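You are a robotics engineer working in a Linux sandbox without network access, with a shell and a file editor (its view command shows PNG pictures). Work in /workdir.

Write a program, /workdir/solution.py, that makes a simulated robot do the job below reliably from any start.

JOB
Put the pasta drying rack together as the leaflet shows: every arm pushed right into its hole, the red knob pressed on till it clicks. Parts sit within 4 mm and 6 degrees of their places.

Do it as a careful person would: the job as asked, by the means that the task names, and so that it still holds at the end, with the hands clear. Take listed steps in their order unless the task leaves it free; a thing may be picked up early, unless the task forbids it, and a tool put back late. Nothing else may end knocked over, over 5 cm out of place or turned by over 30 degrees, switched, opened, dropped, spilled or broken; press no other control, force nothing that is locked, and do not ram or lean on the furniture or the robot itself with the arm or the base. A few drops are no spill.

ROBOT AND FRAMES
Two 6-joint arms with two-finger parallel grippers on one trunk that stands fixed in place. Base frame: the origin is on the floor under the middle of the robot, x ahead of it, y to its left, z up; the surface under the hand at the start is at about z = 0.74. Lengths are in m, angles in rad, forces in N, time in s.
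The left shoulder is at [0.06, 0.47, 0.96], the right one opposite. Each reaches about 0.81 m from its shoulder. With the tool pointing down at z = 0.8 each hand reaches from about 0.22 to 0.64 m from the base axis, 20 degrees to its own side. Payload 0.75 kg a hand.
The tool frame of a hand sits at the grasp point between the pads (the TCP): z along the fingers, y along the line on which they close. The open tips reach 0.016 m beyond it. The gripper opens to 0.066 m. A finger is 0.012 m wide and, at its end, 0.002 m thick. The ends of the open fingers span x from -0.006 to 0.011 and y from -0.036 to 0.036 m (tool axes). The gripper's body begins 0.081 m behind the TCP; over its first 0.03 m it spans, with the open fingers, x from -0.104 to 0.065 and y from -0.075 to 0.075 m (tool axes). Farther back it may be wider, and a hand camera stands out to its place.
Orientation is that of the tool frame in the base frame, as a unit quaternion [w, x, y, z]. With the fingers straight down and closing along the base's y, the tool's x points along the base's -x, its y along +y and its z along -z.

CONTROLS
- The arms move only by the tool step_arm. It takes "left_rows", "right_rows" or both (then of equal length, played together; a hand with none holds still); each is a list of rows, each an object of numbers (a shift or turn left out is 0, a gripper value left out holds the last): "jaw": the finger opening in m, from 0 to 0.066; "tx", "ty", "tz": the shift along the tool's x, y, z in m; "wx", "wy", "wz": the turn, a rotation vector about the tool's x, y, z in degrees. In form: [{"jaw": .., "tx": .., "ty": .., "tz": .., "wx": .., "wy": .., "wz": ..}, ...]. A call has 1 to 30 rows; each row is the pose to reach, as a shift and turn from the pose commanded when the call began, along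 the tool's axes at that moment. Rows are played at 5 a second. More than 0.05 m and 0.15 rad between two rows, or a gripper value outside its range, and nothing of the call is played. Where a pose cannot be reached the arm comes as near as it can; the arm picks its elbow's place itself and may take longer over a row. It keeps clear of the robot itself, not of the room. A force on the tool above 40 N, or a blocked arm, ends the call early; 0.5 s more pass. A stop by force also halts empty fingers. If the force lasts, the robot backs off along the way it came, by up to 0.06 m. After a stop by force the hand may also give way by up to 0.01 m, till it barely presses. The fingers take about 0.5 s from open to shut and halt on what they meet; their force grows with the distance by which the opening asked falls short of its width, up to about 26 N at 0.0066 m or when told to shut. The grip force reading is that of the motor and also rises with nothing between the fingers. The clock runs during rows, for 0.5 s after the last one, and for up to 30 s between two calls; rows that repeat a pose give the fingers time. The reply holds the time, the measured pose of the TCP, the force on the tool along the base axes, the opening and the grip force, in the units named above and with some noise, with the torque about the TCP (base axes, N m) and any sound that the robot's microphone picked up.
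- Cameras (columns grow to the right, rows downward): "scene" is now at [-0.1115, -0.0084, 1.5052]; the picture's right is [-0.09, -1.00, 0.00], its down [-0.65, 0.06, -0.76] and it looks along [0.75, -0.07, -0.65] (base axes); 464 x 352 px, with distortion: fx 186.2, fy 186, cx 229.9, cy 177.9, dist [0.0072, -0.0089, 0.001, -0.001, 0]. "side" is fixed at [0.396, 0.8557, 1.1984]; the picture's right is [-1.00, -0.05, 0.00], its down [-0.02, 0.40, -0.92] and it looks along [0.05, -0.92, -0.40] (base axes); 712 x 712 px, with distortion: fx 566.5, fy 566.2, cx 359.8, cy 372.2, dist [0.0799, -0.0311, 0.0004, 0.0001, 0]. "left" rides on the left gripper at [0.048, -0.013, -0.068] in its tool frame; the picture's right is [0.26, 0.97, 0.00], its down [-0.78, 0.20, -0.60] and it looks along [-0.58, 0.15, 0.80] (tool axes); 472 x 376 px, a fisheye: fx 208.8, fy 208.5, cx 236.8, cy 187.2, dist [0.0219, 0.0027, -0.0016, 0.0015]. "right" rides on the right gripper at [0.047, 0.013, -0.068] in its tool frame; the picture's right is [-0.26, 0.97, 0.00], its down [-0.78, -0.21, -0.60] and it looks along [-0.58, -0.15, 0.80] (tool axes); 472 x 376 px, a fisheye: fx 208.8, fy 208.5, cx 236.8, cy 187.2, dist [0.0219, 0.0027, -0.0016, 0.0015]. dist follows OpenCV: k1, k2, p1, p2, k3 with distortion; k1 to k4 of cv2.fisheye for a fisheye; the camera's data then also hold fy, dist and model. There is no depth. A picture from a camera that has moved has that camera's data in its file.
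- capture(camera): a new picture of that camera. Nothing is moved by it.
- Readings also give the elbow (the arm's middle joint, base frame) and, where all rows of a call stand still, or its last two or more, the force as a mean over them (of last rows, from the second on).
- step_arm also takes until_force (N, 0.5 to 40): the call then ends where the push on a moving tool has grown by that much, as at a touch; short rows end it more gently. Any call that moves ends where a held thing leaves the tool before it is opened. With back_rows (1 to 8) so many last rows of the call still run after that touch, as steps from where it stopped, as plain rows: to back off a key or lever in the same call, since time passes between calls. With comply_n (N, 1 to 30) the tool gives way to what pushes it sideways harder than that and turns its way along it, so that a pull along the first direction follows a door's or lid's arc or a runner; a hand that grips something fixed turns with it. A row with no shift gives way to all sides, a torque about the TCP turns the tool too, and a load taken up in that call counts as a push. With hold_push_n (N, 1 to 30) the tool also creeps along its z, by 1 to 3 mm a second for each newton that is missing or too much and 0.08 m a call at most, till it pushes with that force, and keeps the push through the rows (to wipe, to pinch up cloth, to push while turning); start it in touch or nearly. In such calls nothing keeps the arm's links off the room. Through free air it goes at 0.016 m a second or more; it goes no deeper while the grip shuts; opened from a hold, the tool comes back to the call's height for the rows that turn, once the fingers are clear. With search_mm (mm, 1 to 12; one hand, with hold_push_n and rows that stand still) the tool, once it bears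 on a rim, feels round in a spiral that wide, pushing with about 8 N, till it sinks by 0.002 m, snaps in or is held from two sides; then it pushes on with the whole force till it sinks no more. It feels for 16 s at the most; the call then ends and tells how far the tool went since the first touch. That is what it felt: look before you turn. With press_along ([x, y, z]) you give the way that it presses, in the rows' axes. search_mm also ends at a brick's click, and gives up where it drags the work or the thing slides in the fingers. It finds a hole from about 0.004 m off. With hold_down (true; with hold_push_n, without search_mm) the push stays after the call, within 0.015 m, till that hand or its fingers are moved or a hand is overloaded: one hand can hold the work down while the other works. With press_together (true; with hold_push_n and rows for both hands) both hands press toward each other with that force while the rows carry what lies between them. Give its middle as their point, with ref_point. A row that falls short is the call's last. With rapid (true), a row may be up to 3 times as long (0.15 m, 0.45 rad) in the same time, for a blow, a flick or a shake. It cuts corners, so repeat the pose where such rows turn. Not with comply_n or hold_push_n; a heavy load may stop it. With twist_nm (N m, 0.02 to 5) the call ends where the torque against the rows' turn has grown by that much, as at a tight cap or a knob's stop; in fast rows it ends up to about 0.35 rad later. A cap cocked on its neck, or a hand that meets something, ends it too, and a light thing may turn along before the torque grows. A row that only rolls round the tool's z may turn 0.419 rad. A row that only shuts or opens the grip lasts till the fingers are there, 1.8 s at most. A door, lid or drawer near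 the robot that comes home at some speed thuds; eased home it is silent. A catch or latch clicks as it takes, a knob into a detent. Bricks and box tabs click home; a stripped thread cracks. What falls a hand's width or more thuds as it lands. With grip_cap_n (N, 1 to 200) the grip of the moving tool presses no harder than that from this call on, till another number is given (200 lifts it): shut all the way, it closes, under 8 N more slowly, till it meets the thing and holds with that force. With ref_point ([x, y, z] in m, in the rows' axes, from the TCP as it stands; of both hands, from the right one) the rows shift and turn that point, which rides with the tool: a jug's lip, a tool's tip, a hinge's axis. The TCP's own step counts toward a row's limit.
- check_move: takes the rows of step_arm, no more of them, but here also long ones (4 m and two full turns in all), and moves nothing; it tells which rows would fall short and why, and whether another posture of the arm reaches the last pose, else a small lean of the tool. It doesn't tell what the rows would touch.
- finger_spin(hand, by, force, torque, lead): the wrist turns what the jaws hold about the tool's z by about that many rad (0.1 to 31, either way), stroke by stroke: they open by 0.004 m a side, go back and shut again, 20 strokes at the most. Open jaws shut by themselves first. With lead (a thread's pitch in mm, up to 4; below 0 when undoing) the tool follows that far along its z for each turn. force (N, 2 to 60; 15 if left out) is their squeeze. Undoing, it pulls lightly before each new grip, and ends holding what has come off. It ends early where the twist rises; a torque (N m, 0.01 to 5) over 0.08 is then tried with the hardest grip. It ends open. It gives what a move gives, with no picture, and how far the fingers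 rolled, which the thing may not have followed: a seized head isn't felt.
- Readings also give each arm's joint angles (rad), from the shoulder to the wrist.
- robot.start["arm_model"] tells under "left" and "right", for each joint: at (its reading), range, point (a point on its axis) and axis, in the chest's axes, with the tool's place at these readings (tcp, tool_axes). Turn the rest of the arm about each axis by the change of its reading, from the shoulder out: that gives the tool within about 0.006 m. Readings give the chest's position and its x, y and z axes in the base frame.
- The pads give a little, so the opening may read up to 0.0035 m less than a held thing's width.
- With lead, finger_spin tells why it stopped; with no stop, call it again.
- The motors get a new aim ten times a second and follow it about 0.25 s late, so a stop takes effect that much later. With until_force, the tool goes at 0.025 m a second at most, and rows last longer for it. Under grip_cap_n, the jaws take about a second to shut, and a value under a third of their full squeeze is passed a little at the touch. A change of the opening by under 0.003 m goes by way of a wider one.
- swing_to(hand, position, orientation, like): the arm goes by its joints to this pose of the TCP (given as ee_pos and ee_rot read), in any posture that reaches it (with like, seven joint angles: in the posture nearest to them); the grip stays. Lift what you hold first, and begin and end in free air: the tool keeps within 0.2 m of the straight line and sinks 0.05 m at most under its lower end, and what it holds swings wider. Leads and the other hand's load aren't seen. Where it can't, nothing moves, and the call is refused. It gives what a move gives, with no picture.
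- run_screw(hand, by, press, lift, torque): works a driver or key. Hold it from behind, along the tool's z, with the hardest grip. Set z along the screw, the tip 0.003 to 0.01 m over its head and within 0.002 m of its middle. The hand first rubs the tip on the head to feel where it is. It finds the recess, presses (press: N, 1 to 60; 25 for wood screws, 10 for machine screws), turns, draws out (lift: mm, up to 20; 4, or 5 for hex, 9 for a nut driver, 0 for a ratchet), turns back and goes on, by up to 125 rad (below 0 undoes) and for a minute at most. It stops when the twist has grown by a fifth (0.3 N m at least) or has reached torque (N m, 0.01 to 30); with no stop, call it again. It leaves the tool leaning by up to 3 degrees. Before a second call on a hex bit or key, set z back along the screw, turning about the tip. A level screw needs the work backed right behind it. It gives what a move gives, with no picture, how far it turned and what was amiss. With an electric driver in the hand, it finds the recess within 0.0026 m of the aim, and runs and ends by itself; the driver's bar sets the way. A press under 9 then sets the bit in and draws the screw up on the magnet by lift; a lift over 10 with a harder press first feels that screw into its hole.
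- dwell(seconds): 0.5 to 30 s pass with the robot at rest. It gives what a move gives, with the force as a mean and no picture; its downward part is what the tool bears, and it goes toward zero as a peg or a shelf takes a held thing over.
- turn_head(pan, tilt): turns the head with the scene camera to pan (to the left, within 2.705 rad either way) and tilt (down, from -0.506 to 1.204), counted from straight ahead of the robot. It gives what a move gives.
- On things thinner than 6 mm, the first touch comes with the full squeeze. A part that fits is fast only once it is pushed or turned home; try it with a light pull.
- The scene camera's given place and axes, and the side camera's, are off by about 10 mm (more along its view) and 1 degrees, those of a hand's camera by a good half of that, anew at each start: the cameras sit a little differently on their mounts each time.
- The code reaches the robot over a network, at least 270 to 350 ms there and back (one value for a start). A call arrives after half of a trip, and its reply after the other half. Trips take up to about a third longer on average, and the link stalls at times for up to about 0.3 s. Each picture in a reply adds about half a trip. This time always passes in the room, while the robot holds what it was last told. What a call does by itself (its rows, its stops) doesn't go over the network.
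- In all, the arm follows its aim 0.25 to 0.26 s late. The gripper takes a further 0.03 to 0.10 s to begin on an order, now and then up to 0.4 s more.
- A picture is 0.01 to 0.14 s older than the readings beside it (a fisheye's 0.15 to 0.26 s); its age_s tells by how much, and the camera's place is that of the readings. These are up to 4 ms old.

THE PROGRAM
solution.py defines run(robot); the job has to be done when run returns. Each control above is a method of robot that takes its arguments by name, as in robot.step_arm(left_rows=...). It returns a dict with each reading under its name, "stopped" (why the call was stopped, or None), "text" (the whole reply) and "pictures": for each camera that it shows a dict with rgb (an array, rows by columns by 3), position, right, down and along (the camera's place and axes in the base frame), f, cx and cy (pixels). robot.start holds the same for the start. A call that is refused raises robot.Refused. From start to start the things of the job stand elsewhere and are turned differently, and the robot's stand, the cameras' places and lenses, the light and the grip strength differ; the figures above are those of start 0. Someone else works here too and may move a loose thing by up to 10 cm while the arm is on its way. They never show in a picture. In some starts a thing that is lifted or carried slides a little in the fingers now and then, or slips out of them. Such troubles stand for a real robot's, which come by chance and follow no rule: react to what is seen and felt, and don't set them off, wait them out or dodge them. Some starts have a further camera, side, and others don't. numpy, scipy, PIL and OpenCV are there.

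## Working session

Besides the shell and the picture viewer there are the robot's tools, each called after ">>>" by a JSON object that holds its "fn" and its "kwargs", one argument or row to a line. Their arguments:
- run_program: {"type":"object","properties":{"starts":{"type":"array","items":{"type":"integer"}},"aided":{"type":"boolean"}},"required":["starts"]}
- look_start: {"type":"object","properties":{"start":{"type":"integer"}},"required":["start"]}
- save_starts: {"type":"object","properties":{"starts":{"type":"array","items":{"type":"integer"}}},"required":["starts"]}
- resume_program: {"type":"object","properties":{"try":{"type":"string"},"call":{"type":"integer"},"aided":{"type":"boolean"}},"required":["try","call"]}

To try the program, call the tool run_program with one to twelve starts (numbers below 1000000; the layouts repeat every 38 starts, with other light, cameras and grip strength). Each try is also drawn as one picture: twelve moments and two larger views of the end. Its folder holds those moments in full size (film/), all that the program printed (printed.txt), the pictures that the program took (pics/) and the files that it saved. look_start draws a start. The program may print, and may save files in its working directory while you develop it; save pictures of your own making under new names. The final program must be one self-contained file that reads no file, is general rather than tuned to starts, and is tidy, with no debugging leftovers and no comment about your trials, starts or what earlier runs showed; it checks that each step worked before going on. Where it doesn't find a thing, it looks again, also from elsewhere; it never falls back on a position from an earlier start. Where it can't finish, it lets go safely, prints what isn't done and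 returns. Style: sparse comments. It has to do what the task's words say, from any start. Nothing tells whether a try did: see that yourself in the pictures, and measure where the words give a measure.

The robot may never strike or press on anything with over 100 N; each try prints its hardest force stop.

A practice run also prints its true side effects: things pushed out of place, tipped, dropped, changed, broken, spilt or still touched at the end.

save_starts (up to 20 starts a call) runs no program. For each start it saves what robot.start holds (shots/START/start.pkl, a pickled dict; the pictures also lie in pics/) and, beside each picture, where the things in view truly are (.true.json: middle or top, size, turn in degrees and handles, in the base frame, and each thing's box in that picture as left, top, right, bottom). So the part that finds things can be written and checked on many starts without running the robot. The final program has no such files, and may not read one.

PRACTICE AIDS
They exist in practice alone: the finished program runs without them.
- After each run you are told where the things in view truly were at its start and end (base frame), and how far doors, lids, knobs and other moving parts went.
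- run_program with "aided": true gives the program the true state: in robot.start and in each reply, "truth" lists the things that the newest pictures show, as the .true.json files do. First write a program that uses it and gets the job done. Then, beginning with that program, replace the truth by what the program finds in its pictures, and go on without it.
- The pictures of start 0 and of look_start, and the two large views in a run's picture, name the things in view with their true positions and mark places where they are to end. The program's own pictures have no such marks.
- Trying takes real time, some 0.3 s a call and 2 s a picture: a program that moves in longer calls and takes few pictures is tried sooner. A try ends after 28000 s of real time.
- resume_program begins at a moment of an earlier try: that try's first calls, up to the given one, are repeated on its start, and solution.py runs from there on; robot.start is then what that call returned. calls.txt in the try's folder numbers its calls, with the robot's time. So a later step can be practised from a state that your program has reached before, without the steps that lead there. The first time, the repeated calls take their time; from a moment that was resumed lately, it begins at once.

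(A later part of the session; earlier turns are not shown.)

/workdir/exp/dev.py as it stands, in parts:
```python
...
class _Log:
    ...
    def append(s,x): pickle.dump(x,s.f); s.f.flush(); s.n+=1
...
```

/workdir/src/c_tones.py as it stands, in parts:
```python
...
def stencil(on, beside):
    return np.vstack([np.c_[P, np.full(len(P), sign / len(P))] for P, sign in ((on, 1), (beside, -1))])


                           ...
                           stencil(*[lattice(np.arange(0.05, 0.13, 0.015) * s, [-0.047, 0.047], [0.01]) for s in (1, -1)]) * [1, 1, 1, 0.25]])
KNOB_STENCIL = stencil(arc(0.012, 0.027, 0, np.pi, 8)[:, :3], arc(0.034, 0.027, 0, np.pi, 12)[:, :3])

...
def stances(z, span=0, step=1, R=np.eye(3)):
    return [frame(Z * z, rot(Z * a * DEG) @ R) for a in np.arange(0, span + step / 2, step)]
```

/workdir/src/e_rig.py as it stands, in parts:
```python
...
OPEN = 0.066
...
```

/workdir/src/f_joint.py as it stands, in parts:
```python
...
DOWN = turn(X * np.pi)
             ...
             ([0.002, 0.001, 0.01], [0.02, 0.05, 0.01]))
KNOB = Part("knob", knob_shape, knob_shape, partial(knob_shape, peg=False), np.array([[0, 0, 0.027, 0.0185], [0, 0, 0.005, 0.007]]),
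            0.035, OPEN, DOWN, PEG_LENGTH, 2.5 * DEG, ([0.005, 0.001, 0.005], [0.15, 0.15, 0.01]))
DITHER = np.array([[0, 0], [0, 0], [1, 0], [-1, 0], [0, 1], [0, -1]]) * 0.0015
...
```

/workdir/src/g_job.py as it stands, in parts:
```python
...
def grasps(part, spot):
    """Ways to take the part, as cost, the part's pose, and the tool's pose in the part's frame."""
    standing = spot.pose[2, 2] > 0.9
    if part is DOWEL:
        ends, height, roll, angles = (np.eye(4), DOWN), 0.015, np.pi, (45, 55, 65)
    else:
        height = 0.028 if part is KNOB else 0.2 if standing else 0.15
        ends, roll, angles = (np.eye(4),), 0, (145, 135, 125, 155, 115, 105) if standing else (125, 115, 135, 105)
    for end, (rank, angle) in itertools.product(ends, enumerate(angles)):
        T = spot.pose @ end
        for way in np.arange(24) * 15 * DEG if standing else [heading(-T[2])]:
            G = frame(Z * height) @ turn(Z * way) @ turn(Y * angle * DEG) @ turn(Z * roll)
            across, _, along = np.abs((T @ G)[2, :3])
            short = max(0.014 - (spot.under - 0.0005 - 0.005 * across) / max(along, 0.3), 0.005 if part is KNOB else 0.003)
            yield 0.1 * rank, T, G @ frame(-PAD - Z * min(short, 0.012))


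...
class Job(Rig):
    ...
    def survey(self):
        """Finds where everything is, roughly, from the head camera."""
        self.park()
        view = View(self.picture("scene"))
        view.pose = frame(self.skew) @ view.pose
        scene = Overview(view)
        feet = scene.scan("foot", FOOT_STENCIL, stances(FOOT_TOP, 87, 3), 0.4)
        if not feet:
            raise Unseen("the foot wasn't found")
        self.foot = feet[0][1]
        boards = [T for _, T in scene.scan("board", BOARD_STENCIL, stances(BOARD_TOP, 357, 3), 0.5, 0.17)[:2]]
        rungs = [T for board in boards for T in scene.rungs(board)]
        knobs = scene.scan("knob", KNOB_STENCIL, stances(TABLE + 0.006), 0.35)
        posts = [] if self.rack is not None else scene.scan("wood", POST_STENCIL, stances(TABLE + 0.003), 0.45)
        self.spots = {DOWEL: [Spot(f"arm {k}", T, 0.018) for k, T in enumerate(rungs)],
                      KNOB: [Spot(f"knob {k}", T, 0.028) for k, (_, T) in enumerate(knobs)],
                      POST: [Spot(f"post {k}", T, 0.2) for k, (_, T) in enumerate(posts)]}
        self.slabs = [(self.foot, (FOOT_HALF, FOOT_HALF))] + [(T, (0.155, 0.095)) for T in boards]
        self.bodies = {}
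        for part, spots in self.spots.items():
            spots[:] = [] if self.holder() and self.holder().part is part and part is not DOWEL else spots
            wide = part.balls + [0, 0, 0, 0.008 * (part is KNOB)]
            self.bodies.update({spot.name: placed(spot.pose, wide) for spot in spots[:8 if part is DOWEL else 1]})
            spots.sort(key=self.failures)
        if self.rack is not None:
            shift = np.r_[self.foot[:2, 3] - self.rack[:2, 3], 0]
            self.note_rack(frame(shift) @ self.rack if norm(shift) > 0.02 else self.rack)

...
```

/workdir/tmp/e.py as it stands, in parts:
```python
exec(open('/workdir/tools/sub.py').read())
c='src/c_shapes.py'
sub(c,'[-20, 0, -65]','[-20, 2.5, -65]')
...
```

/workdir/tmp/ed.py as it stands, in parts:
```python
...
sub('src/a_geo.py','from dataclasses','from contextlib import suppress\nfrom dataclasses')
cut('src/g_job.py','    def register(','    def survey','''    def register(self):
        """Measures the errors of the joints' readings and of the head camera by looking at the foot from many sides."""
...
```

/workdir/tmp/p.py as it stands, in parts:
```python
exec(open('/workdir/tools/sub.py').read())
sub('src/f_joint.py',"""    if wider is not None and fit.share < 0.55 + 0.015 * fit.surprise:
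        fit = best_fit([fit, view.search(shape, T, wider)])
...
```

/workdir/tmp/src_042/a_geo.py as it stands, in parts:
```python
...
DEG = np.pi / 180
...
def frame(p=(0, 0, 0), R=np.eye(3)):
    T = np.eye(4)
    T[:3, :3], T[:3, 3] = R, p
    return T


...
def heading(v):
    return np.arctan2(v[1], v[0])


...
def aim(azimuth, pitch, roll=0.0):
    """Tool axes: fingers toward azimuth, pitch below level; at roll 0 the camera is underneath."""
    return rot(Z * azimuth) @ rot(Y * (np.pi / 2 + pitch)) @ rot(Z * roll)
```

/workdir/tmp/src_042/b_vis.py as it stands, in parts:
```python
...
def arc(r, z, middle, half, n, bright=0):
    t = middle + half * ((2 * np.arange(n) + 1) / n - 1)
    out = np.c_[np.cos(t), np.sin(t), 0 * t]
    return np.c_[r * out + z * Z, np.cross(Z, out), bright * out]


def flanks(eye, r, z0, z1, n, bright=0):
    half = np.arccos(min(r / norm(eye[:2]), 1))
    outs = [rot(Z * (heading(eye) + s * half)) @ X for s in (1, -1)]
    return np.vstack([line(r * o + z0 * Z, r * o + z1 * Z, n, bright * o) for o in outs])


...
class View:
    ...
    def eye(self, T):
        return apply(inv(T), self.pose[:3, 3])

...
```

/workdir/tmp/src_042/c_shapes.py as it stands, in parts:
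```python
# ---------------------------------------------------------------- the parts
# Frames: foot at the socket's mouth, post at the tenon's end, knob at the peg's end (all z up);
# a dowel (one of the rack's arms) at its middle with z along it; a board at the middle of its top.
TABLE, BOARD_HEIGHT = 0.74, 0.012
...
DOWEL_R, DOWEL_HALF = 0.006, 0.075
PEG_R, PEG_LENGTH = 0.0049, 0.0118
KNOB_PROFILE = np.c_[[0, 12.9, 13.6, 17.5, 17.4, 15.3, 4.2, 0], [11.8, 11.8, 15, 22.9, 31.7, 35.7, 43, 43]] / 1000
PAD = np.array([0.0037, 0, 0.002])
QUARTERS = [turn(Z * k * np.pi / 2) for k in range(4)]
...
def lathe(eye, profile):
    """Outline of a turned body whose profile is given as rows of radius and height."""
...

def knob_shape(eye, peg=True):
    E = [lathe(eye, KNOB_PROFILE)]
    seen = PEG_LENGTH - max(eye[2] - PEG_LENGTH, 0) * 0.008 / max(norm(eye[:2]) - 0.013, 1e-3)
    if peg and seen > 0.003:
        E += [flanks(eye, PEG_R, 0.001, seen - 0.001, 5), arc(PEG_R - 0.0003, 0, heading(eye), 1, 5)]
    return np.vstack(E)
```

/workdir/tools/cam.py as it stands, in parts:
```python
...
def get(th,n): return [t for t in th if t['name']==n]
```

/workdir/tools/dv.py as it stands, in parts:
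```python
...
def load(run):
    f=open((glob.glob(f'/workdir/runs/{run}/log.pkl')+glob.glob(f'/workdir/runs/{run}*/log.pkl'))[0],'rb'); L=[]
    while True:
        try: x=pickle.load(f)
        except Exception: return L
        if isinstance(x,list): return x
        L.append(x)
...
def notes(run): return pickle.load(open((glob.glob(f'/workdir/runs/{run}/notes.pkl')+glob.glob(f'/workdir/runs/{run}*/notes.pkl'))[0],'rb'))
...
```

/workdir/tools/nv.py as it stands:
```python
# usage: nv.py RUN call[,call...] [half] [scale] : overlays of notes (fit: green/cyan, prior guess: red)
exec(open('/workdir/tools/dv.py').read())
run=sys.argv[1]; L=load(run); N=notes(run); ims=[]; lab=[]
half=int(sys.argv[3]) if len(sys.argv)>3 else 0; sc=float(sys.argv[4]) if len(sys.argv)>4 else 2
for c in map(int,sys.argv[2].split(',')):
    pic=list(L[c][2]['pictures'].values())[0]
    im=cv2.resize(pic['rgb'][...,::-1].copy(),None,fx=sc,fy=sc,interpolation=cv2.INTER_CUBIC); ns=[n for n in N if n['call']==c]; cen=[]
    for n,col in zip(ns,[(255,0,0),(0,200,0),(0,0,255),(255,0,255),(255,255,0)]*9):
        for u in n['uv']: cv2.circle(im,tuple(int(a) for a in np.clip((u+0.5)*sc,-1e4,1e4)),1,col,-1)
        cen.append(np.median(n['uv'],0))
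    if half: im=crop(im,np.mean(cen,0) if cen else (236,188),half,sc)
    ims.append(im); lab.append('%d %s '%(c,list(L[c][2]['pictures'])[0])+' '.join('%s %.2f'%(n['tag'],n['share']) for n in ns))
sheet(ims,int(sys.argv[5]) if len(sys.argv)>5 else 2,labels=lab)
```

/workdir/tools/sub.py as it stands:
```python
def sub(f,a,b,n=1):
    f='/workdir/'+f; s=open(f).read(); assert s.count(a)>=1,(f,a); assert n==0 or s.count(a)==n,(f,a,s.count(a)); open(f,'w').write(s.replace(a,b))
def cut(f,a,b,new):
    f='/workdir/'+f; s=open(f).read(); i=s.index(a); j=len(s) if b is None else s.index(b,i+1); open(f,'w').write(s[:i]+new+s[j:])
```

```bash
cd /workdir && ls runs/047_start108 && cat runs/047_start108/printed.txt | tail -20; grep -n "STEP set_knob" runs/047_start108/dev.txt; awk '/STEP set_knob/{f=1} f' runs/047_start108/dev.txt | cut -c1-220 | head -70
```

```text
calls.txt
dev.txt
film
film.png
log.pkl
notes.pkl
pics
printed.txt
solution.py
states.pkl
CRASH Trouble('the knob is out of reach')
315: 660 STEP set_knob ()
 660 STEP set_knob ()
 667 SURVEY t=879 real=914 foot [ 0.464 -0.008] [([0.461, 0.006, 0.753], 15.0, 0)] {'arm': 0, 'knob': 1, 'post': 0} {0: 29.0, 1: 27.9, 2: 29.0, 3: 28.8, 4: 28.1, 5: 29.5, 6: 28.5, 7: 29.1}
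 671    see knob 0.79 0 [-7.7  3.6  6.5  0.9  0.2  0.5]
 676    see knob 0.75 0 [ 0.2  0.5 -2.5  0.3  0.1  0.1]
 682   gripped right knob 0.0328 [0.  0.  0.5 0.2 0.2 0. ]
 684    see held knob 0.79 0 [ 0.1  0.9  2.4 -0.3 -2.3 -0. ]
 692    see held knob 0.85 0 [ 0.2  1.   0.5  0.7 -1.2 -0. ]
 693    see knob 0.78 1 [ 7.7 -3.9 -1.4  1.2  1.8  0. ]
 693      cmp 0.74 0.78 [  5.5   2.3 -34.1   2.4  -0.1   0. ] sd [3.2 1.4 0.6 1.2 1.9] read [ -0.1  -2.2 -35.1   1.    0.9]
 693      cmp 0.78 0.85 [  6.6   0.5 -33.9  -0.7   0.9   0. ] sd [0.7 1.3 0.9 1.3 0.9] read [ -0.1  -2.2 -35.1   1.    0.9]
 696      cmp 0.73 0.97 [ 1.  -1.4 -9.7  0.6 -1.1  0. ] sd [4.1 1.5 1.1 1.5 1.9] read [-0.2  0.3 -9.4  0.6 -0.4]
 696      cmp 0.72 0.75 [-0.3 -1.3 -9.8 -1.9  0.4  0. ] sd [0.6 1.2 0.8 1.3 0.9] read [-0.2  0.3 -9.4  0.6 -0.4]
 697       creep [-0.1 -1.5 -6.5]
 698       creep [-0.2 -0.7 -5.2]
 699       creep [ 0.3 -0.7 -1.6]
 700       creep [ 0.3 -0.6 -1.4]
 701       creep [-0.3 -0.5  3.3]
 702       creep [-0.5 -0.7  8.1]
 703       creep [-0.6 -0.3 11.1]
 704    progress [9.6 0.7] [-2.   0.6] 32N [([0.461, 0.007, 1.0], -65.0, 1)] [0]
 710    progress [10.7  0.1] [-1.3  3.6] 31N [([0.467, 0.013, 1.0], -65.0, 2)] [2]
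 714 TROUBLE Trouble("the knob didn't click") [('set_knob', 1656)]
 721 SURVEY t=955 real=990 foot [ 0.464 -0.008] [([0.461, 0.006, 0.753], 15.0, 0)] {'arm': 0, 'knob': 1, 'post': 0} {0: 29.0, 1: 27.4, 2: 29.0, 3: 27.9, 4: 28.1, 5: 29.5, 6: 28.5, 7: 28.8}
 721 TROUBLE Trouble('the knob is out of reach') [('set_knob', 1643), ('fetch_any', 1394)]
 724 SURVEY t=959 real=993 foot [ 0.464 -0.008] [([0.461, 0.006, 0.753], 15.0, 0)] {'arm': 0, 'knob': 1, 'post': 0} {0: 29.0, 1: 27.4, 2: 29.0, 3: 27.9, 4: 28.1, 5: 29.5, 6: 28.5, 7: 28.8}
 724 TROUBLE Trouble('the knob is out of reach') [('set_knob', 1643), ('fetch_any', 1394)]
 727 SURVEY t=962 real=997 foot [ 0.464 -0.008] [([0.461, 0.006, 0.753], 15.0, 0)] {'arm': 0, 'knob': 1, 'post': 0} {0: 29.0, 1: 27.4, 2: 29.0, 3: 27.9, 4: 28.1, 5: 29.5, 6: 28.5, 7: 28.8}
 727 TROUBLE Trouble('the knob is out of reach') [('set_knob', 1643), ('fetch_any', 1394)]
 730 SURVEY t=965 real=1000 foot [ 0.464 -0.008] [([0.461, 0.006, 0.753], 15.0, 0)] {'arm': 0, 'knob': 1, 'post': 0} {0: 29.0, 1: 27.4, 2: 29.0, 3: 27.9, 4: 28.1, 5: 29.5, 6: 28.5, 7: 28.8}
 730 TROUBLE Trouble('the knob is out of reach') [('set_knob', 1643), ('fetch_any', 1394)]
 733 SURVEY t=969 real=1004 foot [ 0.464 -0.008] [([0.461, 0.006, 0.753], 15.0, 0)] {'arm': 0, 'knob': 1, 'post': 0} {0: 29.0, 1: 27.4, 2: 29.0, 3: 27.9, 4: 28.1, 5: 29.5, 6: 28.5, 7: 28.8}
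 733 TROUBLE Trouble('the knob is out of reach') [('set_knob', 1643), ('fetch_any', 1394)]
 736 SURVEY t=972 real=1007 foot [ 0.464 -0.008] [([0.461, 0.006, 0.753], 15.0, 0)] {'arm': 0, 'knob': 1, 'post': 0} {0: 29.0, 1: 27.4, 2: 29.0, 3: 27.9, 4: 28.1, 5: 29.5, 6: 28.5, 7: 28.8}
 736 TROUBLE Trouble('the knob is out of reach') [('set_knob', 1643), ('fetch_any', 1394)]
 738 Traceback (most recent call last):
  File "solution.py", line 1790, in run
    try: main(Logged(robot))
         ~~~~^^^^^^^^^^^^^^^
  File "solution.py", line 1788, in main
    def main(r): Job(r).assemble()
                 ~~~~~~~~~~~~~~~^^
  File "solution.py", line 1697, in assemble
    self.attempt(self.set_knob)
    ~~~~~~~~~~~~^^^^^^^^^^^^^^^
  File "solution.py", line 1747, in g
    o=f(*a,**k)
  File "solution.py", line 1684, in attempt
    return step(*arguments)
  File "solution.py", line 1643, in set_knob
    arm = self.holder() or self.fetch_any(KNOB, self.crowns())
                           ~~~~~~~~~~~~~~^^^^^^^^^^^^^^^^^^^^^
  File "solution.py", line 1394, in fetch_any
    raise Trouble(f"the {part.name} is out of reach")
<run_path>.Trouble: the knob is out of reach

 738 END real=1008 {'step_arm': 429, 'swing_to': 240, 'turn_head': 0, 'capture': 217}
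```

```bash
cd /workdir && cp -r src tmp/src_047 && cat > tools/mv.py <<'EOF'
# which things ended up displaced (by truth), per run
exec(open('/workdir/tools/dv.py').read())
import os
for d in sorted(glob.glob('/workdir/runs/04[0-9]_*')):
    run=os.path.basename(d)
    try: L=load(run)
    except Exception: continue
    known={}; out=[]; last=L[0][2]
    for i,(n,k,o) in enumerate(L):
        if 'left_ee_pos' in o: last=o
        if not (o.get('pictures') and o.get('truth')): continue
        if n=='capture' and k['camera']!='scene': continue
        cur={}
        for t in o['truth']: cur.setdefault(t['name'],[]).append(t)
        for name,ts in cur.items():
            for t in ts:
                c=np.array(t.get('centre',t.get('top',[0,0,0])))
                if name in known and c[2]<0.80 and name!='rack foot':
                    dd=min(norm(c-p) for p in known[name])
                    if dd>0.008: out.append((i,name,c.round(3).tolist(),round(dd*1000),t.get('tilt')))
                if name=='rack post' and name in known and min(norm(c-p) for p in known[name])>0.01 and norm(c[:2]-known['rack foot'][-1][:2])>0.06: out.append((i,name,c.round(3).tolist(),t.get('tilt')))
        for name,ts in cur.items(): known.setdefault(name,[]).extend(np.array(t.get('centre',t.get('top',[0,0,0]))) for t in ts)
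    if out: print(run,out[:6])
    del L
print(known.keys())
EOF
python tools/mv.py
```

```text
040_start38 [(68, 'rack post', [0.299, 0.439, 1.052], 21), (738, 'rack post', [0.326, 0.438, 0.984], 37), (748, 'rack post', [0.285, 0.465, 0.802], 65), (748, 'drying arm', [0.159, 0.305, 0.006], 799, 22), (748, 'drying arm', [0.312, 0.502, 0.006], 796, 144), (748, 'drying arm', [0.212, 0.521, 0.789], 176, 68)]
040_start39 [(353, 'drying arm', [0.091, -0.465, 0.006], 813, 118)]
040_start40 [(82, 'rack post', [0.33, 0.437, 1.049], 6)]
040_start41 [(577, 'drying arm', [0.636, -0.264, 0.77], 11, 11), (577, 'top knob', [0.743, -0.296, 0.773], 11, 0), (641, 'drying arm', [0.662, -0.26, 0.77], 13, 11), (641, 'top knob', [0.769, -0.292, 0.773], 13, 0)]
040_start44 [(204, 'drying arm', [0.411, 0.018, 0.772], 191, 11), (346, 'drying arm', [0.446, 0.049, 0.772], 47, 11), (412, 'drying arm', [0.406, -0.183, 0.77], 10, 11), (412, 'drying arm', [0.46, 0.015, 0.772], 37, 11), (502, 'drying arm', [0.469, 0.08, 0.772], 39, 11), (582, 'drying arm', [0.425, 0.114, 0.772], 56, 11)]
042_start50 [(189, 'top knob', [0.499, -0.359, 0.767], 53, 70)]
042_start57 [(289, 'rack post', [0.404, -0.001, 0.867], 0)]
042_start59 [(76, 'rack post', [0.279, 0.438, 1.027], 22)]
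046_start78 [(79, 'rack post', [0.299, 0.436, 1.051], 22)]
046_start81 [(11, 'drying board', [0.458, -0.364, 0.754], 589, 0)]
046_start82 [(294, 'rack post', [0.458, 0.065, 0.867], 0)]
047_start100 [(11, 'drying board', [0.425, -0.37, 0.754], 577, 0)]
047_start103 [(254, 'top knob', [0.668, -0.394, 0.761], 75, 147)]
047_start109 [(78, 'rack post', [0.303, 0.43, 1.05], 20)]
047_start113 [(86, 'rack post', [0.302, 0.433, 1.057], 17)]
dict_keys(['rack foot', 'rack post', 'drying arm', 'top knob', 'drying board'])
```

```bash
cd /workdir && python - <<'EOF'
import json,glob
for s in range(38):
    f=glob.glob(f'shots/{s}/pics/*scene.true.json')[0]
    d=json.load(open(f)); T=d if isinstance(d,list) else d.get('things',d)
    k=[t for t in T if t['name']=='top knob']; p=[t for t in T if t['name']=='rack post']
    print(s,[(t['centre'],t.get('tilt')) for t in k],[(t['centre'],t.get('tilt')) for t in p])
print(T[0]); print({t['name'] for t in T})
EOF
```

```text
0 [([0.615, -0.248, 0.773], 0)] [([0.695, 0.236, 0.862], 0)]
1 [([0.65, -0.32, 0.761], 0)] [([0.58, 0.3, 0.874], 0)]
2 [([0.658, -0.237, 0.761], 0)] [([0.661, 0.045, 0.862], 0)]
3 [([0.73, -0.298, 0.773], 0)] [([0.427, 0.226, 0.862], 0)]
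4 [([0.626, -0.32, 0.773], 0)] [([0.609, 0.153, 0.862], 0)]
5 [([0.605, -0.394, 0.773], 0)] [([0.646, 0.076, 0.862], 0)]
6 [([0.618, -0.183, 0.773], 0)] [([0.638, 0.08, 0.862], 0)]
7 [([0.611, -0.184, 0.773], 0)] [([0.658, 0.297, 0.862], 0)]
8 [([0.64, -0.178, 0.773], 0)] [([0.649, 0.117, 0.862], 0)]
9 [([0.636, -0.175, 0.773], 0)] [([0.444, 0.302, 0.862], 0)]
10 [([0.517, -0.327, 0.773], 0)] [([0.602, 0.087, 0.862], 0)]
11 [([0.571, -0.167, 0.773], 0)] [([0.631, 0.348, 0.874], 0)]
12 [([0.51, -0.308, 0.773], 0)] [([0.321, 0.152, 0.862], 0)]
13 [([0.579, -0.309, 0.773], 0)] [([0.665, 0.286, 0.862], 0)]
14 [([0.576, -0.239, 0.773], 0)] [([0.626, 0.096, 0.862], 0)]
15 [([0.521, -0.386, 0.773], 0)] [([0.612, 0.259, 0.862], 0)]
16 [([0.657, -0.296, 0.761], 0)] [([0.365, 0.076, 0.862], 0)]
17 [([0.53, -0.225, 0.773], 0)] [([0.328, 0.193, 0.862], 0)]
18 [([0.614, -0.175, 0.773], 0)] [([0.301, 0.302, 0.862], 0)]
19 [([0.6, -0.281, 0.761], 0)] [([0.612, 0.345, 0.862], 0)]
20 [([0.631, -0.31, 0.773], 0)] [([0.529, 0.305, 0.874], 0)]
21 [([0.739, -0.27, 0.761], 0)] [([0.778, 0.252, 0.862], 0)]
22 [([0.617, -0.266, 0.773], 0)] [([0.492, 0.182, 0.862], 0)]
23 [([0.591, -0.293, 0.773], 0)] [([0.656, -0.019, 0.862], 0)]
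24 [([0.611, -0.363, 0.761], 0)] [([0.318, 0.054, 0.862], 0)]
25 [([0.707, -0.278, 0.758], 103)] [([0.309, 0.078, 0.862], 0)]
26 [([0.621, -0.19, 0.761], 0)] [([0.306, 0.171, 0.862], 0)]
27 [([0.595, -0.385, 0.773], 0)] [([0.661, 0.163, 0.862], 0)]
28 [([0.555, -0.375, 0.773], 0)] [([0.456, 0.124, 0.862], 0)]
29 [([0.554, -0.26, 0.773], 0)] [([0.273, 0.133, 0.862], 0)]
30 [([0.623, -0.289, 0.773], 0)] [([0.514, 0.197, 0.862], 0)]
31 [([0.545, -0.197, 0.773], 0)] [([0.541, 0.228, 0.862], 0)]
32 [([0.554, -0.338, 0.773], 0)] [([0.446, 0.202, 0.862], 0)]
33 [([0.614, -0.296, 0.773], 0)] [([0.645, 0.06, 0.862], 0)]
34 [([0.597, -0.406, 0.773], 0)] [([0.325, 0.338, 0.862], 0)]
35 [([0.675, -0.311, 0.761], 0)] [([0.285, 0.245, 0.862], 0)]
36 [([0.603, -0.257, 0.773], 0)] [([0.514, 0.187, 0.862], 0)]
37 [([0.717, -0.209, 0.773], 0)] [([0.771, 0.147, 0.862], 0)]
{'name': 'rack foot', 'centre': [0.556, -0.019, 0.753], 'size': [0.16, 0.16, 0.026], 'yaw': 146.0, 'tilt': 0, 'foot_top_z': [0.74, 0.766], 'box': [206, 189, 245, 219]}
{'rack post', 'top knob', 'drying board', 'drying arm', 'rack foot'}
```

```bash
cd /workdir && awk '/STEP set_knob/{f=1} f' runs/047_start103/dev.txt | cut -c1-200 | head -50; awk '/STEP set_knob/{f=1} f' runs/042_start50/dev.txt | cut -c1-200 | head -30
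```

```text
 719 STEP set_knob ()
 725 SURVEY t=966 real=1002 foot [ 0.472 -0.008] [([0.459, -0.002, 0.753], -166.0, 0)] {'arm': 0, 'knob': 1, 'post': 0} {0: 29.0, 1: 27.8, 2: 29.5, 3: 28.3, 4: 28.5, 5: 28.6, 6: 28.3, 7: 29.3}
 729    see knob 0.68 6 [ 17.3 -10.2 -16.6  -6.5  -1.5   0. ]
 731    see knob 0.49 0 [-1.2 -3.   1.8 -0.5 -0.7 -0.1]
 733    see knob 0.44 0 [ 2.7 -0.1  1.8 -0.9 -1.5 -0. ]
 733 TROUBLE Unseen("the knob wasn't seen where it should be") [('set_knob', 1643), ('fetch_any', 1395), ('fetch', 1380), ('g', 1747), ('close_on', 1356), ('locate', 1765), ('locate', 983)]
 739 SURVEY t=986 real=1020 foot [ 0.472 -0.008] [([0.459, -0.002, 0.753], -166.0, 0)] {'arm': 0, 'knob': 1, 'post': 0} {0: 29.0, 1: 27.8, 2: 29.5, 3: 28.3, 4: 28.5, 5: 28.6, 6: 28.3, 7: 29.3}
 742    see knob 0.64 5 [ 17.3  -9.8 -17.   -5.   -0.3  -0.4]
 744    see knob 0.51 0 [-1.  -1.9  2.3  0.5  0.5 -0.4]
 746    see knob 0.40 0 [-0.7 -1.1  2.  -1.4 -1.5  0.3]
 746 TROUBLE Unseen("the knob wasn't seen where it should be") [('set_knob', 1643), ('fetch_any', 1395), ('fetch', 1380), ('g', 1747), ('close_on', 1356), ('locate', 1765), ('locate', 983)]
 752 SURVEY t=1004 real=1036 foot [ 0.472 -0.008] [([0.459, -0.002, 0.753], -166.0, 0)] {'arm': 0, 'knob': 1, 'post': 0} {0: 29.0, 1: 27.8, 2: 29.5, 3: 28.3, 4: 28.5, 5: 28.6, 6: 28.3, 7: 29.3}
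 755    see knob 0.60 4 [ 16.4 -10.2 -15.2  -5.1  -0.4  -0.3]
 757    see knob 0.53 1 [ 0.1 -2.6  0.6 -1.9 -2.   0.3]
 759    see knob 0.42 0 [ 1.3  0.5  1.3 -0.  -0.8  0. ]
 759 TROUBLE Unseen("the knob wasn't seen where it should be") [('set_knob', 1643), ('fetch_any', 1395), ('fetch', 1380), ('g', 1747), ('close_on', 1356), ('locate', 1765), ('locate', 983)]
 765 SURVEY t=1022 real=1051 foot [ 0.472 -0.008] [([0.459, -0.002, 0.753], -166.0, 0)] {'arm': 0, 'knob': 1, 'post': 0} {0: 29.0, 1: 27.8, 2: 29.5, 3: 28.3, 4: 28.5, 5: 28.6, 6: 28.3, 7: 29.3}
 768    see knob 0.62 5 [ 17.5 -10.4 -17.   -5.8  -0.8  -0.2]
 770    see knob 0.51 0 [-2.1 -2.2  2.6  0.9  0.8 -0.4]
 772    see knob 0.46 0 [ 0.5 -0.6  1.1 -0.5 -1.7  0.2]
 776   gripped right knob 0.0335 [ 0.   0.   0.1 -0.3 -0.   0.3]
 778    wider held knob 0.47 0.56 8.6 14.1 [  2.7   1.6   1.2  13.6 -12.5  -0.1] [  2.2  -4.5   0.9   1.7 -12.9  -0. ]
 778    see held knob 0.56 2 [  2.7   1.6   1.2  13.6 -12.5  -0.1]
 778 TROUBLE Stuck("the knob can't be brought to its hole like this") [('set_knob', 1644), ('bring', 1426)]
 787 PUT BACK
 790 MOVED top knob [ 0.669 -0.4    0.811] [ 0.669 -0.396  0.761] 147
 790 SURVEY t=1059 real=1084 foot [ 0.472 -0.008] [([0.459, -0.002, 0.753], -166.0, 0)] {'arm': 0, 'knob': 1, 'post': 0} {0: 29.0, 1: 27.8, 2: 29.5, 3: 28.3, 4: 28.5, 5: 28.6, 6: 28.3, 7: 29.3}
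 793    see knob 0.59 4 [ 17.  -11.5 -16.9  -4.9  -0.1  -0.5]
 795    see knob 0.48 0 [-1.3 -2.5  2.3  0.1  0.2 -0.3]
 797    see knob 0.44 0 [-0.4 -0.8  1.9  0.3  0.9 -0.3]
 797 TROUBLE Unseen("the knob wasn't seen where it should be") [('set_knob', 1643), ('fetch_any', 1395), ('fetch', 1380), ('g', 1747), ('close_on', 1356), ('locate', 1765), ('locate', 983)]
 803 SURVEY t=1077 real=1100 foot [ 0.472 -0.008] [([0.459, -0.002, 0.753], -166.0, 0)] {'arm': 0, 'knob': 1, 'post': 0} {0: 29.0, 1: 27.8, 2: 29.5, 3: 28.3, 4: 28.5, 5: 28.6, 6: 28.3, 7: 29.3}
 806    see knob 0.63 4 [ 17.1 -11.6 -16.7  -4.8  -0.   -0.5]
 808    see knob 0.49 0 [-1.  -1.9  2.3  0.2 -0.4 -0.2]
 810    see knob 0.47 0 [-0.7 -2.1  1.3 -1.5 -1.2  0.2]
 814   gripped right knob 0.0335 [-0.6 -0.   0.  -0.2  0.1  0.1]
 816    wider held knob 0.41 0.54 5.5 11.8 [  7.3  -3.4   4.2   3.  -20.3   0. ] [  6.1  -0.3   1.9   3.  -11.8  -0.1]
 816    see held knob 0.54 3 [  7.3  -3.4   4.2   3.  -20.3   0. ]
 822    see held knob 0.60 0 [-0.1 -1.1  0.7 -1.8 -0.1 -0. ]
 823    see knob 0.33 1 [-1.3  2.2 -2.9 -5.  -0.5  0. ]
 823 TROUBLE Unseen("the knob wasn't seen where it should be") [('set_knob', 1646), ('enter', 1118), ('measure', 1055), ('locate', 1765), ('locate', 983)]
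 830 SURVEY t=1117 real=1141 foot [ 0.472 -0.008] [([0.459, -0.002, 0.753], -166.0, 0)] {'arm': 0, 'knob': 0, 'post': 0} {0: 29.0, 1: 27.8, 2: 29.5, 3: 28.3, 4: 28.5, 5: 28.6, 6: 28.3, 7: 29.3}
 836    see held knob 0.49 1 [-1.7  0.6  0.3  1.5  5.2  0. ]
 837    see knob 0.44 5 [ 0.8 12.4  0.7 18.2 -5.9 -0.1]
 837 TROUBLE Unseen("the knob wasn't seen where it should be") [('set_knob', 1646), ('enter', 1118), ('measure', 1055), ('locate', 1765), ('locate', 983)]
 839 Traceback (most recent call last):
  File "solution.py", line 1790, in run
    try: main(Logged(robot))
         ~~~~^^^^^^^^^^^^^^^
  File "solution.py", line 1788, in main
```

```bash
cd /workdir && python tools/nv.py 047_start103 729,731,733,778,816,823 200 3 3
```

```text
(no output)
```

View /workdir/tmp/a.png

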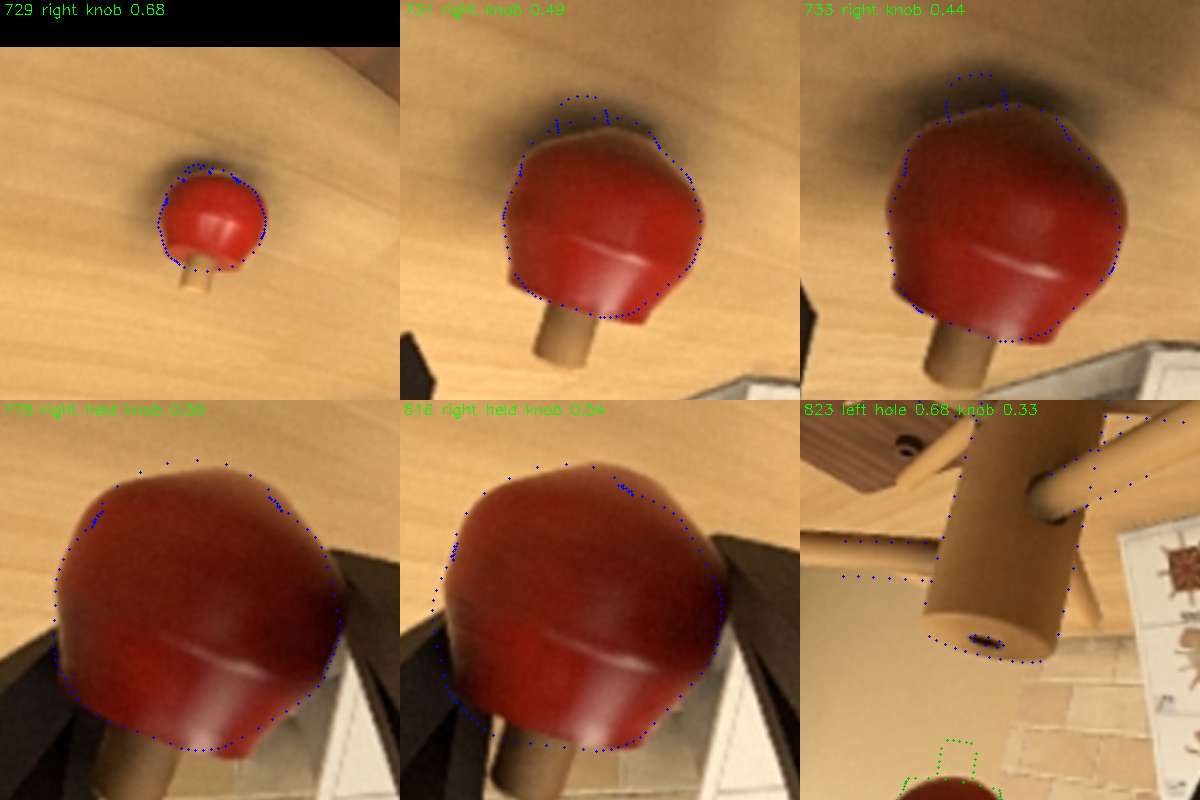

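```bash
cd /workdir && cat > tmp/t4.py <<'EOF'
exec(open('/workdir/tools/dv.py').read())
for run,a,b in (('047_start103',203,216),('042_start50',120,190)):
    L=load(run); prev=None
    for i in range(a,b):
        n,k,o=L[i]; T=o.get('truth') or []
        kn=[(t['centre'],t['tilt']) for t in T if t['name']=='top knob']; bd=[(t['centre'],t['yaw'],t['tilt']) for t in T if t['name']=='drying board' and t['centre'][1]<0]
        cur=(kn,bd)
        if cur!=prev or run.endswith('103'): print(run,i,n,round(o.get('t',0),1),np.round(o.get('right_ee_pos',[0]),3),o.get('right_width'),o.get('right_wrist_force'),kn,bd,o.get('heard'))
        prev=cur
EOF
python tmp/t4.py | cut -c1-250
```

```text
047_start103 203 swing_to 263.0 [ 0.33  -0.28   0.803] 0.0421 [1.1, 2.4, 4.1] [([0.595, -0.385, 0.773], 0)] [([0.449, -0.31, 0.754], -97.0, 0)] None
047_start103 204 capture 0 [0] None None [([0.595, -0.385, 0.773], 0)] [([0.449, -0.31, 0.754], -97.0, 0)] None
047_start103 205 step_arm 265.2 [ 0.328 -0.296  0.784] 0.0421 [1.2, 1.9, 4.3] [([0.595, -0.385, 0.773], 0)] [([0.449, -0.31, 0.754], -97.0, 0)] None
047_start103 206 capture 0 [0] None None [([0.595, -0.385, 0.773], 0)] [([0.449, -0.31, 0.754], -97.0, 0)] None
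047_start103 207 step_arm 266.9 [ 0.327 -0.303  0.771] 0.0421 [1.6, 2.3, 4.5] [([0.595, -0.385, 0.773], 0)] [([0.449, -0.31, 0.754], -97.0, 0)] None
047_start103 208 step_arm 267.9 [ 0.326 -0.305  0.77 ] 0.0421 [6.1, 6.4, -7.7] [([0.595, -0.385, 0.773], 0)] [([0.449, -0.31, 0.754], -97.0, 0)] None
047_start103 209 step_arm 269.0 [ 0.327 -0.306  0.772] 0.0421 [-1.0, -1.5, -7.4] [([0.595, -0.385, 0.773], 0)] [([0.449, -0.31, 0.754], -97.0, 0)] None
047_start103 210 step_arm 270.4 [ 0.327 -0.305  0.773] 0.0191 [1.2, 0.3, -7.3] [([0.595, -0.385, 0.773], 0)] [([0.449, -0.31, 0.754], -97.0, 0)] None
047_start103 211 step_arm 271.8 [ 0.327 -0.304  0.773] 0.0105 [4.3, 4.6, -0.4] [([0.67, -0.394, 0.761], 143)] [([0.451, -0.31, 0.754], -97.0, 0)] None
047_start103 212 step_arm 274.4 [ 0.327 -0.304  0.822] 0.0105 [0.3, 0.1, -7.8] [([0.668, -0.394, 0.761], 147)] [([0.451, -0.31, 0.754], -97.0, 0)] None
047_start103 213 capture 0 [0] None None [([0.668, -0.394, 0.761], 147)] [([0.451, -0.31, 0.754], -97.0, 0)] None
047_start103 214 swing_to 277.0 [ 0.328 -0.303  0.823] 0.0105 [0.0, 0.8, -6.6] [([0.668, -0.394, 0.761], 147)] [([0.451, -0.31, 0.754], -97.0, 0)] None
047_start103 215 swing_to 278.4 [ 0.328 -0.303  0.823] 0.0105 [1.7, 1.8, -7.2] [([0.668, -0.394, 0.761], 147)] [([0.451, -0.31, 0.754], -97.0, 0)] None
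042_start50 120 capture 0 [0] None None [([0.51, -0.308, 0.773], 0)] [([0.425, -0.32, 0.754], -90.0, 0)] None
042_start50 175 swing_to 247.0 [ 0.442 -0.325  0.804] 0.0421 [1.5, 0.8, 4.3] [([0.497, -0.365, 0.77], 90)] [([0.425, -0.32, 0.754], -90.0, 0)] None
042_start50 176 capture 0 [0] None None [([0.499, -0.359, 0.768], 70)] [([0.425, -0.32, 0.754], -90.0, 0)] None
042_start50 177 step_arm 249.4 [ 0.442 -0.316  0.782] 0.0421 [-7.4, -2.7, 4.9] [([0.499, -0.359, 0.767], 70)] [([0.425, -0.32, 0.754], -90.0, 0)] None
042_start50 181 step_arm 253.9 [ 0.444 -0.309  0.768] 0.0085 [-3.0, -0.8, 3.8] [([0.499, -0.359, 0.767], 70)] [([0.426, -0.32, 0.754], -90.0, 0)] None
```

```bash
cd /workdir
python - <<'EOF'
exec(open('/workdir/tools/sub.py').read())
S='src/c_shapes.py'
sub(S,'''# Frames: foot at the socket's mouth, post at the tenon's end, knob at the peg's end (all z up);''','''# Frames: foot at the socket's mouth, post at the tenon's end, knob at the middle of its ball (all z up);''')
sub(S,'''PEG_R, PEG_LENGTH = 0.0049, 0.0118
KNOB_PROFILE = np.c_[[0, 12.9, 13.6, 17.5, 17.4, 15.3, 4.2, 0], [11.8, 11.8, 15, 22.9, 31.7, 35.7, 43, 43]] / 1000
''','''PEG_R, PEG_LENGTH, PEG_END = 0.0049, 0.0118, -0.027
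KNOB_PROFILE = np.c_[[0, 12.9, 13.6, 17.5, 17.4, 15.3, 4.2, 0], [-15.2, -15.2, -12, -4.1, 4.7, 8.7, 16, 16]] / 1000
KNOB_RESTS = [aim(way * DEG, (tilt - 90) * DEG) for tilt in (70, 105, 145) for way in range(0, 360, 20)] + [aim(0, np.pi / 2)]
''')
cut(S,'def knob_shape',None,'''def knob_shape(eye, peg=True):
    E = [lathe(eye, KNOB_PROFILE)]
    seen = PEG_LENGTH - max(eye[2] - PEG_END - PEG_LENGTH, 0) * 0.008 / max(norm(eye[:2]) - 0.013, 1e-3)
    if peg and seen > 0.003:
        side = heading(eye) + (np.pi if eye[2] < PEG_END else 0)
        E += [flanks(eye, PEG_R, PEG_END + 0.001, PEG_END + seen - 0.001, 5), arc(PEG_R - 0.0003, PEG_END, side, 1, 5)]
    return np.vstack(E)


''')
S='src/c_tones.py'
sub(S,"stencil(arc(0.012, 0.027, 0, np.pi, 8)[:, :3], arc(0.034, 0.027, 0, np.pi, 12)[:, :3])","stencil(arc(0.012, 0, 0, np.pi, 8)[:, :3], arc(0.034, 0, 0, np.pi, 12)[:, :3])")
S='src/f_joint.py'
sub(S,'''np.array([[0, 0, 0.027, 0.0185], [0, 0, 0.005, 0.007]]),
            0.035, OPEN, DOWN, PEG_LENGTH''','''np.array([[0, 0, 0, 0.0185], [0, 0, -0.022, 0.007]]),
            0.035, OPEN, frame(Z * PEG_END) @ DOWN, PEG_LENGTH''')
S='src/g_job.py'
sub(S,"stances(TABLE + 0.006), 0.35)","stances(TABLE + 0.031), 0.35)")
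sub(S,"height = 0.028 if part is KNOB","height = 0.001 if part is KNOB")
EOF
cat > tmp/knobs.py <<'EOF'
# collect first looks and close looks at the knob
exec(open('/workdir/tools/dv.py').read())
import os
out=[]
for d in sorted(glob.glob('/workdir/runs/04[2-7]_*')):
    run=os.path.basename(d)
    try: N=notes(run)
    except Exception: continue
    if not any(n['tag']=='knob' for n in N): continue
    L=load(run); first=True; prev=-9
    for n in N:
        if n['tag']!='knob' or 'prior' not in n or n['T'][2,3]>0.85: continue
        t=[t for t in L[n['call']][2].get('truth',[]) if t['name']=='top knob']
        if not t: continue
        out.append(dict(run=run,call=n['call'],pic=list(L[n['call']][2]['pictures'].values())[0],cam=n['cam'],free=n['free'],prior=n['prior']@frame(Z*0.027),truth=t[0]))
    del L
pickle.dump(out,open('/workdir/tmp/knobs.pkl','wb')); print(len(out),sum(o['truth']['tilt']>10 for o in out)); print(out[-1]['truth'])
EOF
python tmp/knobs.py
```

```text
117 18
{'name': 'top knob', 'centre': [0.72, -0.209, 0.773], 'size': [0.035, 0.035, 0.043], 'yaw': 139.0, 'tilt': 0, 'foot_top_z': [0.752, 0.795]}
```

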